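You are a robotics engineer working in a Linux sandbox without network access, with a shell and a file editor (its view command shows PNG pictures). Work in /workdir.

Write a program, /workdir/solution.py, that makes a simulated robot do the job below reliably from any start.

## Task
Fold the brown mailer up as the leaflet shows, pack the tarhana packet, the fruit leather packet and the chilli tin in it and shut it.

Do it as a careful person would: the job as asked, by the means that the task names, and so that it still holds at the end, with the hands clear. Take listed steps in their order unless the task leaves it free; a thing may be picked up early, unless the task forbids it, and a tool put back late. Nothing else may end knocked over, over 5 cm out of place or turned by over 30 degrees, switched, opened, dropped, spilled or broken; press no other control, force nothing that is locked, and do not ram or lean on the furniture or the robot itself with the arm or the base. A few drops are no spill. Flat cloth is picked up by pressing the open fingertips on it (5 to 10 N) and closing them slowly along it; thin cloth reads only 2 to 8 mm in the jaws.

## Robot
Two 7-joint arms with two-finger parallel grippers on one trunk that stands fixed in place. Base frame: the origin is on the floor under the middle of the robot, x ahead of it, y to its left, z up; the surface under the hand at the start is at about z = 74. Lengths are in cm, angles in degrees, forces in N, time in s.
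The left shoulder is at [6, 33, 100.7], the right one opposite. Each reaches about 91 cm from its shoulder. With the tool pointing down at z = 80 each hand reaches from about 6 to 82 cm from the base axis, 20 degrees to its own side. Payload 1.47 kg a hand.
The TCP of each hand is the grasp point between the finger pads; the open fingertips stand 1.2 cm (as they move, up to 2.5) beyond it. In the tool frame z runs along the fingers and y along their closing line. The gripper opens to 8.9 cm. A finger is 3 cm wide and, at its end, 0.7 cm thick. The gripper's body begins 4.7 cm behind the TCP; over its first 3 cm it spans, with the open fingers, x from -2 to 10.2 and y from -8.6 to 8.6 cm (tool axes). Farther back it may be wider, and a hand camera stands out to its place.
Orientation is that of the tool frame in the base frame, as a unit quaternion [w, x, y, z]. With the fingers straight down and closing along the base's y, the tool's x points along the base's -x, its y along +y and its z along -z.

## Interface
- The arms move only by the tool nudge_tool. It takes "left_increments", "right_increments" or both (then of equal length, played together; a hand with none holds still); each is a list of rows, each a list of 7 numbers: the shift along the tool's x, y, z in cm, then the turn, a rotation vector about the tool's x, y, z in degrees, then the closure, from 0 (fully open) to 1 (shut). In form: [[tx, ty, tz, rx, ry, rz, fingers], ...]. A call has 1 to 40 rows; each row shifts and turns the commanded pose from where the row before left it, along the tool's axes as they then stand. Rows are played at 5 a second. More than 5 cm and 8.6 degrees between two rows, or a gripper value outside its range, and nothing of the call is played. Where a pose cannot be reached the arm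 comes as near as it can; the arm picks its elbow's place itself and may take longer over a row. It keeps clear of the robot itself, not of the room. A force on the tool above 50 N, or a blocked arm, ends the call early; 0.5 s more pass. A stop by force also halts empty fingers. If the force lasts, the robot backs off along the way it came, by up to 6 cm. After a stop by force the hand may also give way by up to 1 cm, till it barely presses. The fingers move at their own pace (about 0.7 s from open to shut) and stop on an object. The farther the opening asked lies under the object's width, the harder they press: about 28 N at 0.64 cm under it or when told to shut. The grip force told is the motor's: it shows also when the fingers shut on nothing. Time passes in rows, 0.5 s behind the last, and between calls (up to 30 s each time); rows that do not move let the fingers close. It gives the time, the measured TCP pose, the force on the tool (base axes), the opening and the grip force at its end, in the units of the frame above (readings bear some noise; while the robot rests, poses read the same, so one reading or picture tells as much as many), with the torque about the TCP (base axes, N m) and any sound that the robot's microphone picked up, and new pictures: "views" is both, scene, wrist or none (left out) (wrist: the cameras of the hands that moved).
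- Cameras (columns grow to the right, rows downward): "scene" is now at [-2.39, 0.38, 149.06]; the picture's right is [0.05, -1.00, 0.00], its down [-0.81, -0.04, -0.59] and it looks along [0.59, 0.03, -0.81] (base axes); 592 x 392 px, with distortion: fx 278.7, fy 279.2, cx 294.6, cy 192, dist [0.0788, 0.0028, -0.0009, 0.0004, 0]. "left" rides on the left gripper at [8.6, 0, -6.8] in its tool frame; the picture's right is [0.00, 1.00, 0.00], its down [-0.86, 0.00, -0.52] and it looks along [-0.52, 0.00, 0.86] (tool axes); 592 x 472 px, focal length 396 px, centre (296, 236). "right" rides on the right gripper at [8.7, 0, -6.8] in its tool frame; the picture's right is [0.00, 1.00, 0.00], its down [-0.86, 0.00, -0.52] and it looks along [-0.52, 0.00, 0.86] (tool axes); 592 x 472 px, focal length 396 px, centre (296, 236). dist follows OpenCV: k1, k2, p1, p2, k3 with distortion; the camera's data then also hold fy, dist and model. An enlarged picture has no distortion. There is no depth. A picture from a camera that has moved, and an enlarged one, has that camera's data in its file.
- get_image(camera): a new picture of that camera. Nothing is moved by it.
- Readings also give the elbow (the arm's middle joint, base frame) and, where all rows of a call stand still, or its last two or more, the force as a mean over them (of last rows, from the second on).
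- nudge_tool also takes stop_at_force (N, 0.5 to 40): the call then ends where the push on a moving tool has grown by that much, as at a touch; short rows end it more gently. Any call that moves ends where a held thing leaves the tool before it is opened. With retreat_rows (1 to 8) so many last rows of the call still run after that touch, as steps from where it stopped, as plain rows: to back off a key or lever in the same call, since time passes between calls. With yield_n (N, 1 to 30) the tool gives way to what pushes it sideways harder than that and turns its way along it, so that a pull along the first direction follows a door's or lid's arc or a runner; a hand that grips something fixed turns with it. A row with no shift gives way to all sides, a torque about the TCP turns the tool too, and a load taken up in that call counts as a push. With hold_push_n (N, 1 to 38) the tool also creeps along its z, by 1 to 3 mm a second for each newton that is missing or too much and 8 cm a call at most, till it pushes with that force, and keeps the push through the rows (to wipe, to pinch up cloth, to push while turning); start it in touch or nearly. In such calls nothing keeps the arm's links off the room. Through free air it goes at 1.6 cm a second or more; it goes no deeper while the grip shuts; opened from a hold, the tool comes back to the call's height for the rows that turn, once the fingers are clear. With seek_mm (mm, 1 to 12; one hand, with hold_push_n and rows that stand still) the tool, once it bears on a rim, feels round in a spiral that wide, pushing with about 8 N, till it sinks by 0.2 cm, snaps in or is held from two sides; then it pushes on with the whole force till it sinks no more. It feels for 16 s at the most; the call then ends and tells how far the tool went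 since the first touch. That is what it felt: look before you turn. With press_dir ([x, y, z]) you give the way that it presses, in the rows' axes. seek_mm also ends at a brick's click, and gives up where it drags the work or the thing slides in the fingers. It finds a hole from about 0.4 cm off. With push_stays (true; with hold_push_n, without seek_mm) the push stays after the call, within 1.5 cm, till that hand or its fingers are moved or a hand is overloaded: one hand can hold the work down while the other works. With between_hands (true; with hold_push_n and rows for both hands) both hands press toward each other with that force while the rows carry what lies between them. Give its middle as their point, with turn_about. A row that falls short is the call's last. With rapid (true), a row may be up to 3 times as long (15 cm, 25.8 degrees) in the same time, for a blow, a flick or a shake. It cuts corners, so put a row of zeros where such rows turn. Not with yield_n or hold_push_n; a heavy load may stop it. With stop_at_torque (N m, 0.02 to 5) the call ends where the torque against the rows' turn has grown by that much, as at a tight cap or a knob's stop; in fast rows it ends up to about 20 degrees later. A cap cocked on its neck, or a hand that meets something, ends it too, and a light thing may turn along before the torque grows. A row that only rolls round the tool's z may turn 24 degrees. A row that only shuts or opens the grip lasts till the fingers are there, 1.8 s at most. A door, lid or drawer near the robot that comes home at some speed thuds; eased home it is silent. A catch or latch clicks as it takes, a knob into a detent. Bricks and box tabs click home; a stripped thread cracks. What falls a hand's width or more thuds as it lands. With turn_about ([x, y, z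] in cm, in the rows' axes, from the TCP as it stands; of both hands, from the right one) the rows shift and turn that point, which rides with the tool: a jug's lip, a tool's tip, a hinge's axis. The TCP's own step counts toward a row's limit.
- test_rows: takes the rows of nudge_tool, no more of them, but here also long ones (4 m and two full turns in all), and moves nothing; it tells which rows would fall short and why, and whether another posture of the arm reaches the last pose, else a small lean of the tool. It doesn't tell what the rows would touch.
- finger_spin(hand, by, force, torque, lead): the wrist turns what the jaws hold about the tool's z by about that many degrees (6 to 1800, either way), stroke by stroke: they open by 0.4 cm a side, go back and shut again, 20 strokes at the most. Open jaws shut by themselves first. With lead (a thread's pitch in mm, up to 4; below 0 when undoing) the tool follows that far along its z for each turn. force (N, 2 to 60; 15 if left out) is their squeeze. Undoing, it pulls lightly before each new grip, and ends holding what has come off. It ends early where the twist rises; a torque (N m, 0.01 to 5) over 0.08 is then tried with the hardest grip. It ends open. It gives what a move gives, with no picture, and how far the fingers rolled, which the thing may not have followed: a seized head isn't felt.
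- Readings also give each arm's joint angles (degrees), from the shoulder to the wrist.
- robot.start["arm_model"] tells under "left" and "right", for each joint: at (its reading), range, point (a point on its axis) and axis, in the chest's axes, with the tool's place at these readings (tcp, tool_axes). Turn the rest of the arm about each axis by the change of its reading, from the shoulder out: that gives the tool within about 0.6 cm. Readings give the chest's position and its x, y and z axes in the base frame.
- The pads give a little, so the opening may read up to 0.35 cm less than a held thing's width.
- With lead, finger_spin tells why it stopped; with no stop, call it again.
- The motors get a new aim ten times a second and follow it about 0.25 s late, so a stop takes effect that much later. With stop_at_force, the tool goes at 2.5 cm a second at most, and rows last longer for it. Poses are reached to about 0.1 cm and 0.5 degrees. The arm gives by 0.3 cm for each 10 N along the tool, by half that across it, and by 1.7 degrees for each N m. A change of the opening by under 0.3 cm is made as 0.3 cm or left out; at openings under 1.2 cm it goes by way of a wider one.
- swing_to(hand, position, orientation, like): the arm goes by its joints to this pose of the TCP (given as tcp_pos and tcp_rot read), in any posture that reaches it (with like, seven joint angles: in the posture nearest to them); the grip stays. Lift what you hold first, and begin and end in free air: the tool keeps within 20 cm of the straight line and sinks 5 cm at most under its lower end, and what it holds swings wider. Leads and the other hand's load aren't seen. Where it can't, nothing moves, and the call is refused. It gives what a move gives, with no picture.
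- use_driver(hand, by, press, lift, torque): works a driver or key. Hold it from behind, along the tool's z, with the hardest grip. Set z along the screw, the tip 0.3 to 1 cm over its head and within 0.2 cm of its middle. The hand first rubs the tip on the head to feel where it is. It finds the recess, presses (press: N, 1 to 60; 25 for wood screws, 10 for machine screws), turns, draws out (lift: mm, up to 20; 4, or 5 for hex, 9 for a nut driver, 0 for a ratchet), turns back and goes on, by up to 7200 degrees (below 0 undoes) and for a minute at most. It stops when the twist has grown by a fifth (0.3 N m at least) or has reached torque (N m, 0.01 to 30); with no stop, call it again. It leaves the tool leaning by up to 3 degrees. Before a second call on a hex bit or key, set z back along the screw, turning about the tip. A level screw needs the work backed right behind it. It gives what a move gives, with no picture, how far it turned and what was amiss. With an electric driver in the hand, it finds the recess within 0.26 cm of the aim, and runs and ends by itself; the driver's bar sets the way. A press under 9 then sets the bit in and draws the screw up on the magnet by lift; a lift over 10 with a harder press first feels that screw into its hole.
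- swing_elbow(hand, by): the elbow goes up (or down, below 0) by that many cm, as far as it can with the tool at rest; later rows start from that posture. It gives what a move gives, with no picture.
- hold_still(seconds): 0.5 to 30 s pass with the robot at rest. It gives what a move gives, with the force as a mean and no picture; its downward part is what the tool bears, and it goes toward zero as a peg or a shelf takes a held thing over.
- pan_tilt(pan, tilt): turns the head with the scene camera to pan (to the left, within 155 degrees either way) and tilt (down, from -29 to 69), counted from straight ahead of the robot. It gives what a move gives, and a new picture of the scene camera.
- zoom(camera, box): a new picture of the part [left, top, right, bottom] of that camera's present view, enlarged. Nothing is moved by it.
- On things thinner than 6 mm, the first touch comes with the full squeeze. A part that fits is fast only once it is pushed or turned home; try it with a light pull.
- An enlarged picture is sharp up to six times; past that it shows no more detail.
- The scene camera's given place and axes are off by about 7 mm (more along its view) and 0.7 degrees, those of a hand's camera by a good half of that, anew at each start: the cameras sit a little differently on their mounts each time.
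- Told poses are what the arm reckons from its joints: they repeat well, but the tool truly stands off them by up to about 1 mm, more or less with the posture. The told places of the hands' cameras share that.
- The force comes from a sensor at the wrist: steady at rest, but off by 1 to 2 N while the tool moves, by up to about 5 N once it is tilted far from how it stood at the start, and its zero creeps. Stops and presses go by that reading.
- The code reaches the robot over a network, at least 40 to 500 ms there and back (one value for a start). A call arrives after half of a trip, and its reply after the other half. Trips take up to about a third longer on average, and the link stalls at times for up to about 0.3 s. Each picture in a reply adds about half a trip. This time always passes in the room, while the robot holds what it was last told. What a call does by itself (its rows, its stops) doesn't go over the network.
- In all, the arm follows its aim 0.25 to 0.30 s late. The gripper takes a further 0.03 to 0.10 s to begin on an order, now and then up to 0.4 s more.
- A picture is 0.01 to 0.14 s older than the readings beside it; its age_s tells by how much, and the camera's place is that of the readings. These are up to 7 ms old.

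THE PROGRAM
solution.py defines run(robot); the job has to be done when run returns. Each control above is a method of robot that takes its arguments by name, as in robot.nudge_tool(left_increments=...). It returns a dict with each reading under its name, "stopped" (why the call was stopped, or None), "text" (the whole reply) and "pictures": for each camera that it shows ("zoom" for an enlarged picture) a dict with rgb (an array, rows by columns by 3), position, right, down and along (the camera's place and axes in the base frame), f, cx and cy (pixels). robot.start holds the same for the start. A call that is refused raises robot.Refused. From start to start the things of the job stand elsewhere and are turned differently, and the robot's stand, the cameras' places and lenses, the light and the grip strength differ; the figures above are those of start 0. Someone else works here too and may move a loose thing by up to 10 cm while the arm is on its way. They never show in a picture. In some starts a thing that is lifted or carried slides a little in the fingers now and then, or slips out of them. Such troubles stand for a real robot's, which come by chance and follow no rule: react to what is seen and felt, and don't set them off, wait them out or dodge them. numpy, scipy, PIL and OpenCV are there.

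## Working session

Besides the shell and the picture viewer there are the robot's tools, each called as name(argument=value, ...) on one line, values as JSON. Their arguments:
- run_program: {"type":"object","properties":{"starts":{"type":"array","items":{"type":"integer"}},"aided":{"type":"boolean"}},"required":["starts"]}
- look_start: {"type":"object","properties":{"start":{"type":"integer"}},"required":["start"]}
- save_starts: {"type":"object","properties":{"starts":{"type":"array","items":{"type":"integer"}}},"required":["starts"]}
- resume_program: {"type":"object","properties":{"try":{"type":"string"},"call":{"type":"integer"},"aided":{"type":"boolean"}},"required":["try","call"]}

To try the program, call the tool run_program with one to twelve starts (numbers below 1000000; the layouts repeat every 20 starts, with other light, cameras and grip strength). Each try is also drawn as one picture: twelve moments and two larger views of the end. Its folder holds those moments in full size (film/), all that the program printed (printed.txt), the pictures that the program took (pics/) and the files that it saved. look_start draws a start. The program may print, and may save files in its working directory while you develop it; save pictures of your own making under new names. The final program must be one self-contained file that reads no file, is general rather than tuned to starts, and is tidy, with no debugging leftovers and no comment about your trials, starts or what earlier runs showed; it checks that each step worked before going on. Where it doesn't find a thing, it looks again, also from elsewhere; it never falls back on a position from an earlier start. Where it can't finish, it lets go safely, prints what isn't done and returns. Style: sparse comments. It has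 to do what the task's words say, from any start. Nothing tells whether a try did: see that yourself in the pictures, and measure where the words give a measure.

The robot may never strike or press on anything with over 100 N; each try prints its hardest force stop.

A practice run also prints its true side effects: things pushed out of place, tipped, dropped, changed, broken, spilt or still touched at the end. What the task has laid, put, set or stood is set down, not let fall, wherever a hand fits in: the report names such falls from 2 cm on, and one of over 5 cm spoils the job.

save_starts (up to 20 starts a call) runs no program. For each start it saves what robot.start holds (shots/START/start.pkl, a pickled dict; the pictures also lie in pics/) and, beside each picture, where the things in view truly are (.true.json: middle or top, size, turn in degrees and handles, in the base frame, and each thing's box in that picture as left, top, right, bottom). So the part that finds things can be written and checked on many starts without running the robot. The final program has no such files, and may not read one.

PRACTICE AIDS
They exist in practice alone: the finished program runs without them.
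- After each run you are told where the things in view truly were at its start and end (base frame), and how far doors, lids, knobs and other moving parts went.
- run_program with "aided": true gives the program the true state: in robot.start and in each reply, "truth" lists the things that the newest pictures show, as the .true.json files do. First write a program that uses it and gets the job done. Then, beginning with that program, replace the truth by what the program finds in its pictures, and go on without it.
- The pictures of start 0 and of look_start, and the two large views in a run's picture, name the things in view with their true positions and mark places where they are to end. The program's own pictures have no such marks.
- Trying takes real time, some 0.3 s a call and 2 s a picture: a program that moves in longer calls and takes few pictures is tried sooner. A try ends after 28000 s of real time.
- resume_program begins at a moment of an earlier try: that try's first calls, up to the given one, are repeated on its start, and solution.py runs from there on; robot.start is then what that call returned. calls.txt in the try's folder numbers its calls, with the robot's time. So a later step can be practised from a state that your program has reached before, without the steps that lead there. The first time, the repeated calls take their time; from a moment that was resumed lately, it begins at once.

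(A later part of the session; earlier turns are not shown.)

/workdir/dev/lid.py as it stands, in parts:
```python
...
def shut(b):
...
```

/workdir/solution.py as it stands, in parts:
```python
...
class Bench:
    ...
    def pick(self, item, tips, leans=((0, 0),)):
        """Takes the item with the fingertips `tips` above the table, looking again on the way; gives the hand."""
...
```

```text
truly, parts that move: brown mailer right inner wall turns from 90 (shut) to 0 (open) degrees: 0 at the start, 0 to 108.3 on the way, 93.4 at the end; brown mailer right wall top turns from 90 (shut) to 0 (open) degrees: 0 at the start, 0 to 98.4 on the way, 85.8 at the end; brown mailer right outer wall turns from 90 (shut) to 0 (open) degrees: 0 at the start, 0 to 90.4 on the way, 89.5 at the end; brown mailer right back ear turns from 90 (shut) to 0 (open) degrees: 0 at the start, -67.4 to 149.4 on the way, 89.5 at the end; brown mailer left inner wall turns from 90 (shut) to 0 (open) degrees: 0 at the start, 0 to 109.3 on the way, 89 at the end; brown mailer right front ear turns from 90 (shut) to 0 (open) degrees: -0 at the start, -9.2 to 154.8 on the way, 89.5 at the end; brown mailer left wall top turns from 90 (shut) to 0 (open) degrees: 0 at the start, 0 to 98.7 on the way, 90.3 at the end; brown mailer right lid wing turns from 90 (shut) to 0 (open) degrees: 0 at the start, 0 to 159.1 on the way, 93 at the end
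Trouble: the chilli tin slipped out of the fingers
Trouble: the fruit leather packet slipped out of the fingers
The mailer is folded, packed and shut.

start 630: the program ran to its end; ended at 993 s after 498 calls; force stops 0; side effects: none; picture: runs/088_start630/film.png
truly, at the start (base frame, cm): brown mailer middle [69.1, -6.6, 74.1], turned 120.0 degrees; tarhana packet middle [48.2, 31.5, 75.4], turned -71.0 degrees; brown mailer inside top [68.8, -6.8, 74.3], turned 120.0 degrees; fruit leather packet middle [70.7, 34.9, 75.0], turned 178.0 degrees; chilli tin middle [60.0, -33.3, 75.5], turned -8.0 degrees; brown mailer tuck flap middle [46.5, -19.5, 74.1], turned to -0.0 degrees (shut 90.0, open 0.0); brown mailer right lid wing middle [48.6, -6.5, 74.1], turned to 0.0 degrees (shut 90.0, open 0.0); brown mailer lid middle [53.8, -15.3, 74.1], turned to -0.0 degrees (shut 90.0, open 0.0); brown mailer left lid wing middle [58.7, -24.3, 74.1], turned to 0.0 degrees (shut 90.0, open 0.0); brown mailer back wall middle [61.4, -11.0, 74.1], turned to -0.0 degrees (shut 90.0, open 0.0); brown mailer right back ear middle [55.7, -0.7, 74.1], turned to 0.0 degrees (shut 90.0, open 0.0); brown mailer right inner wall middle [60.1, 9.3, 74.1], turned to 0.0 degrees (shut 90.0, open 0.0); brown mailer right wall top middle [61.6, 6.6, 74.1], turned to 0.0 degrees (shut 90.0, open 0.0); brown mailer left back ear middle [67.3, -21.1, 74.1], turned to 0.0 degrees (shut 90.0, open 0.0); brown mailer right outer wall middle [63.1, 3.9, 74.1], turned to 0.0 degrees (shut 90.0, open 0.0); brown mailer right front ear middle [70.9, 8.0, 74.1], turned to -0.0 degrees (shut 90.0, open 0.0)
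truly, at the end (base frame, cm): brown mailer middle [46.2, 0.1, 74.1], turned -92.0 degrees; fruit leather packet middle [47.2, 2.5, 78.1], turned -1.0 degrees; brown mailer right wall top middle [45.9, -8.9, 79.6], turned to 93.1 degrees (shut 90.0, open 0.0); brown mailer right outer wall middle [45.9, -9.3, 76.9], turned to 89.5 degrees (shut 90.0, open 0.0); brown mailer right lid wing middle [45.9, -8.1, 77.4], turned to 90.2 degrees (shut 90.0, open 0.0); brown mailer right inner wall middle [45.9, -8.6, 76.9], turned to 86.2 degrees (shut 90.0, open 0.0); brown mailer right front ear middle [42.5, -8.8, 76.8], turned to 89.5 degrees (shut 90.0, open 0.0); brown mailer left wall top middle [46.4, 9.1, 79.7], turned to 88.7 degrees (shut 90.0, open 0.0); brown mailer lid middle [46.2, 0.1, 79.4], turned to 91.0 degrees (shut 90.0, open 0.0); brown mailer left outer wall middle [46.4, 9.4, 76.9], turned to 89.5 degrees (shut 90.0, open 0.0); brown mailer left front ear middle [43.0, 9.2, 76.8], turned to 89.5 degrees (shut 90.0, open 0.0); brown mailer left lid wing middle [46.4, 8.3, 77.4], turned to 90.4 degrees (shut 90.0, open 0.0); brown mailer left inner wall middle [46.4, 8.7, 77.0], turned to 90.6 degrees (shut 90.0, open 0.0); brown mailer back wall middle [52.3, -0.1, 76.9], turned to 91.2 degrees (shut 90.0, open 0.0); brown mailer tuck flap middle [40.3, 0.2, 76.8], turned to 88.5 degrees (shut 90.0, open 0.0); brown mailer front wall middle [40.0, 0.3, 76.9], turned to 89.3 degrees (shut 90.0, open 0.0)
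truly, parts that move: brown mailer tuck flap turns from 90 (shut) to 0 (open) degrees: -0 at the start, -0.8 to 108.2 on the way, 88.5 at the end; brown mailer right lid wing turns from 90 (shut) to 0 (open) degrees: 0 at the start, 0 to 155.6 on the way, 90.2 at the end; brown mailer lid turns from 90 (shut) to 0 (open) degrees: -0 at the start, -36.9 to 91.1 on the way, 91 at the end; brown mailer left lid wing turns from 90 (shut) to 0 (open) degrees: 0 at the start, -0.6 to 155.1 on the way, 90.4 at the end; brown mailer back wall turns from 90 (shut) to 0 (open) degrees: -0 at the start, -0 to 157.3 on the way, 91.2 at the end; brown mailer right back ear turns from 90 (shut) to 0 (open) degrees: 0 at the start, -62.2 to 153.7 on the way, 89.5 at the end; brown mailer right inner wall turns from 90 (shut) to 0 (open) degrees: 0 at the start, 0 to 100.3 on the way, 86.2 at the end; brown mailer right wall top turns from 90 (shut) to 0 (open) degrees: 0 at the start, 0 to 98.4 on the way, 93.1 at the end
The mailer is folded, packed and shut.
```

```bash
cd /workdir; cmp solution.py sol_v6.py && cmp solution.py runs/088_start630/solution.py && echo "solution.py is the tested file"; python3 - <<'E'
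from PIL import Image, ImageDraw
import glob,os
runs=sorted(glob.glob('runs/088_start*'))
def sheet(name,pick):
    W=Image.new('RGB',(444*4,294*3))
    for i,r in enumerate(runs):
        fs=sorted(glob.glob(r+'/pics/*.png'))
        im=Image.open(pick(fs)).convert('RGB').resize((444,294))
        ImageDraw.Draw(im).text((4,4),r[-3:],fill='yellow')
        W.paste(im,((i%4)*444,(i//4)*294))
    W.save(name)
def packed(fs):
    k=[i for i in range(len(fs)-8) if all('zoom' in f for f in fs[i:i+3])]
    return fs[k[-1]+2]
sheet('/tmp/packed.png',packed)
sheet('/tmp/shut.png',lambda fs:fs[-1])
E
```

```text
solution.py is the tested file
```

View /tmp/packed.png

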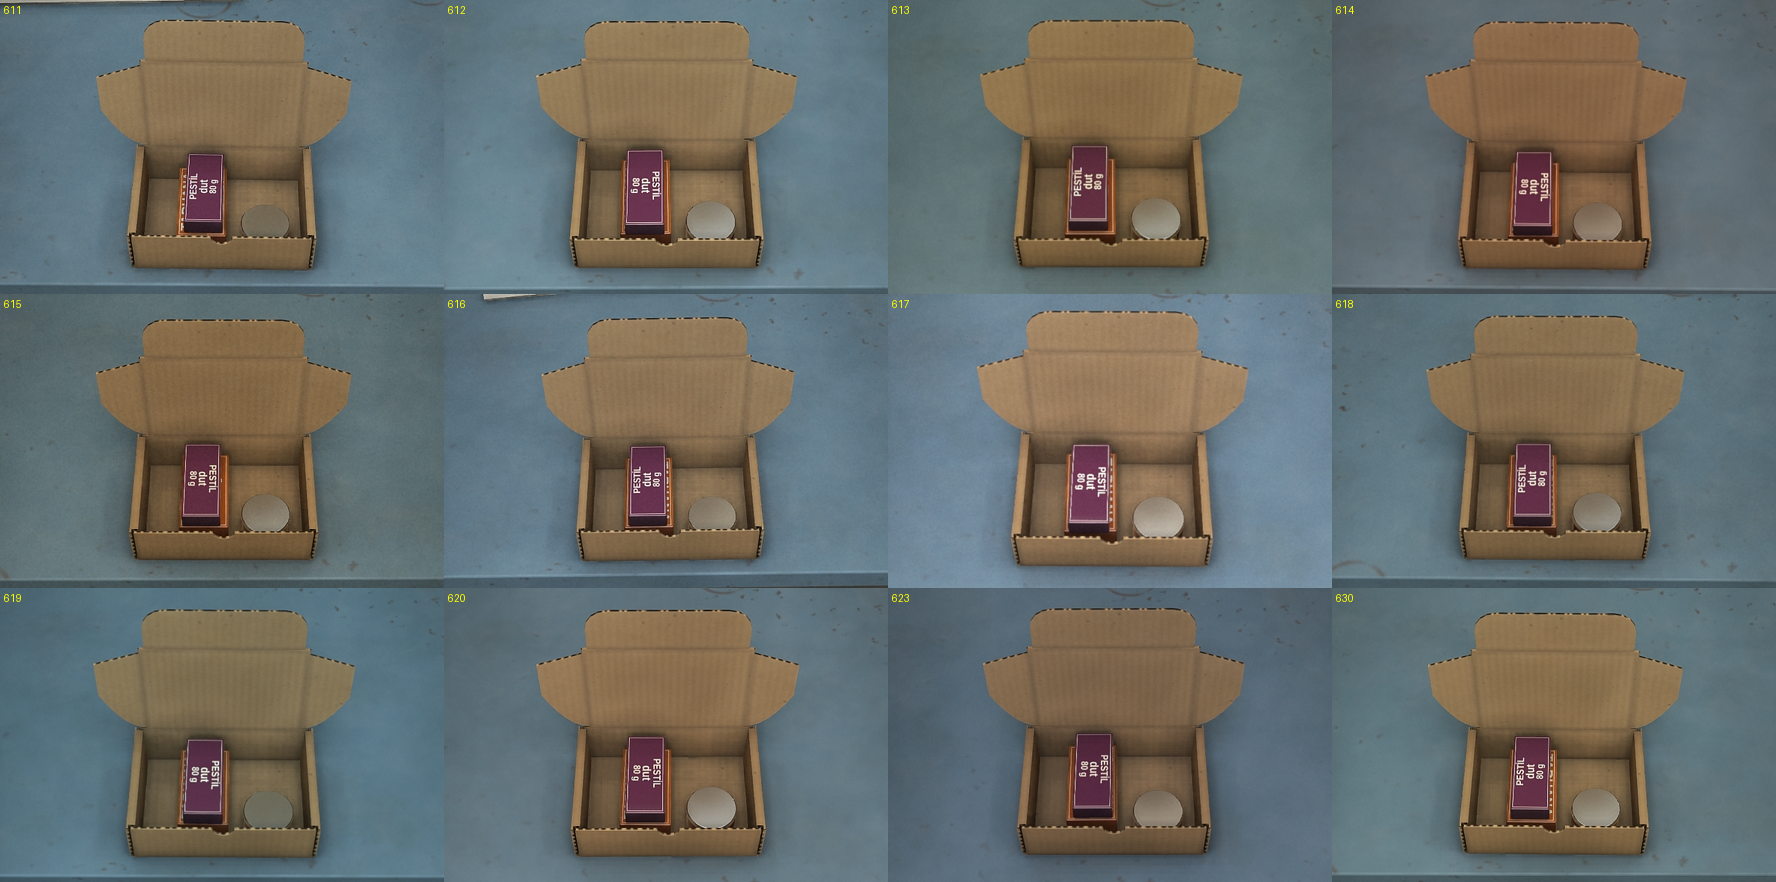

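View /tmp/shut.png

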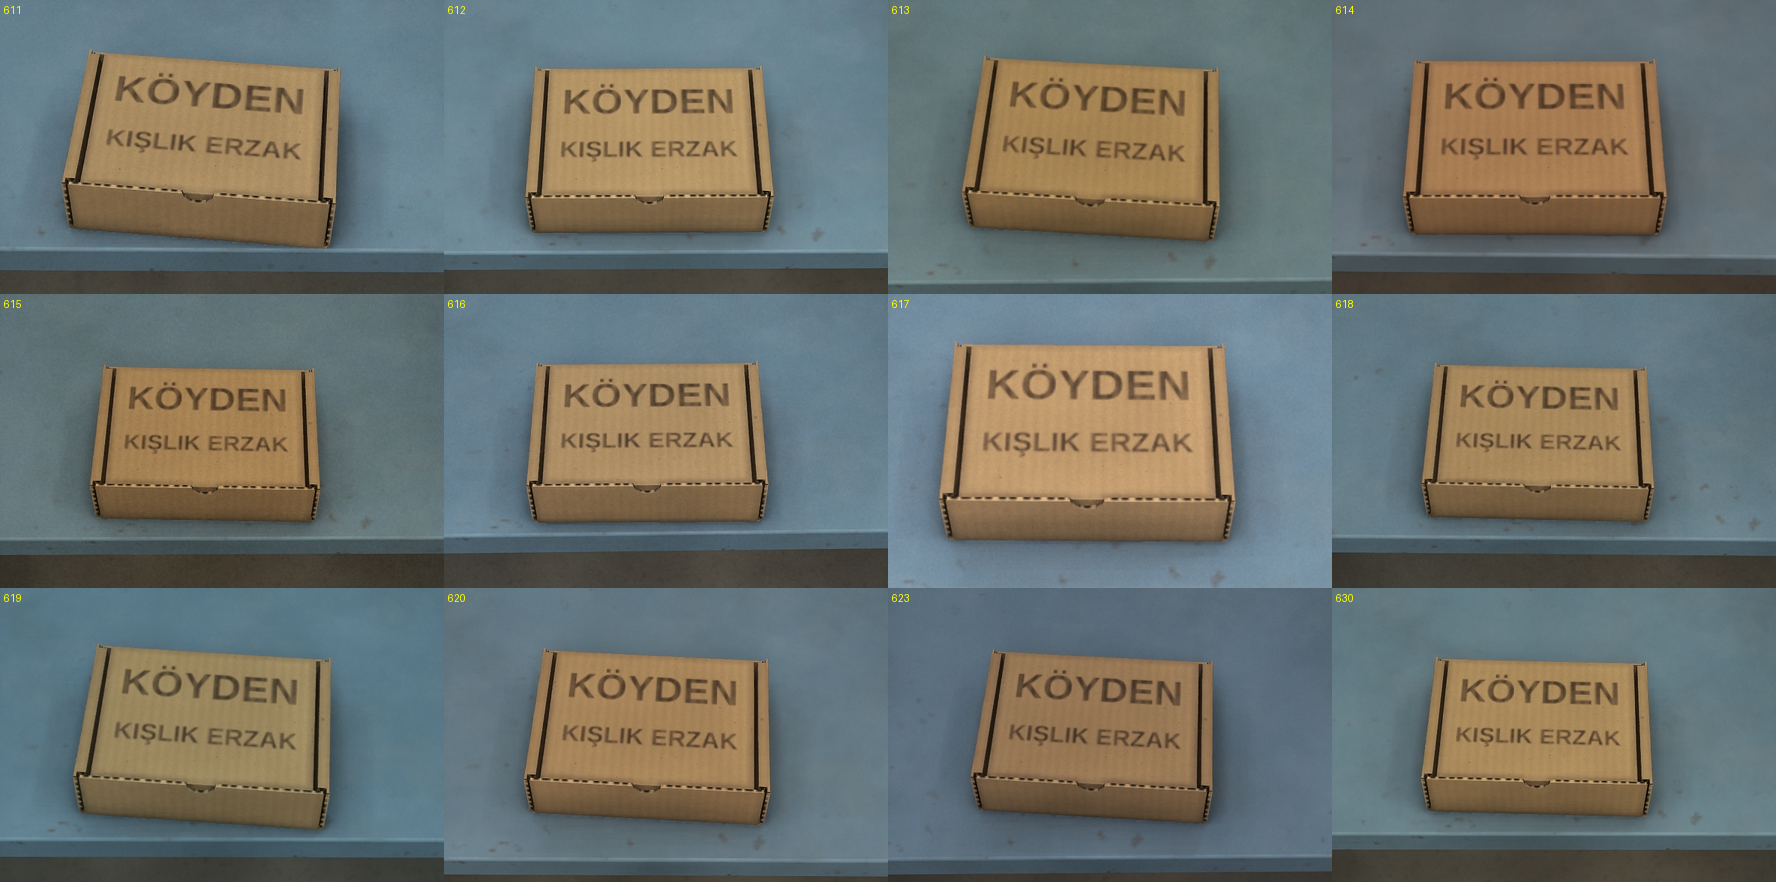

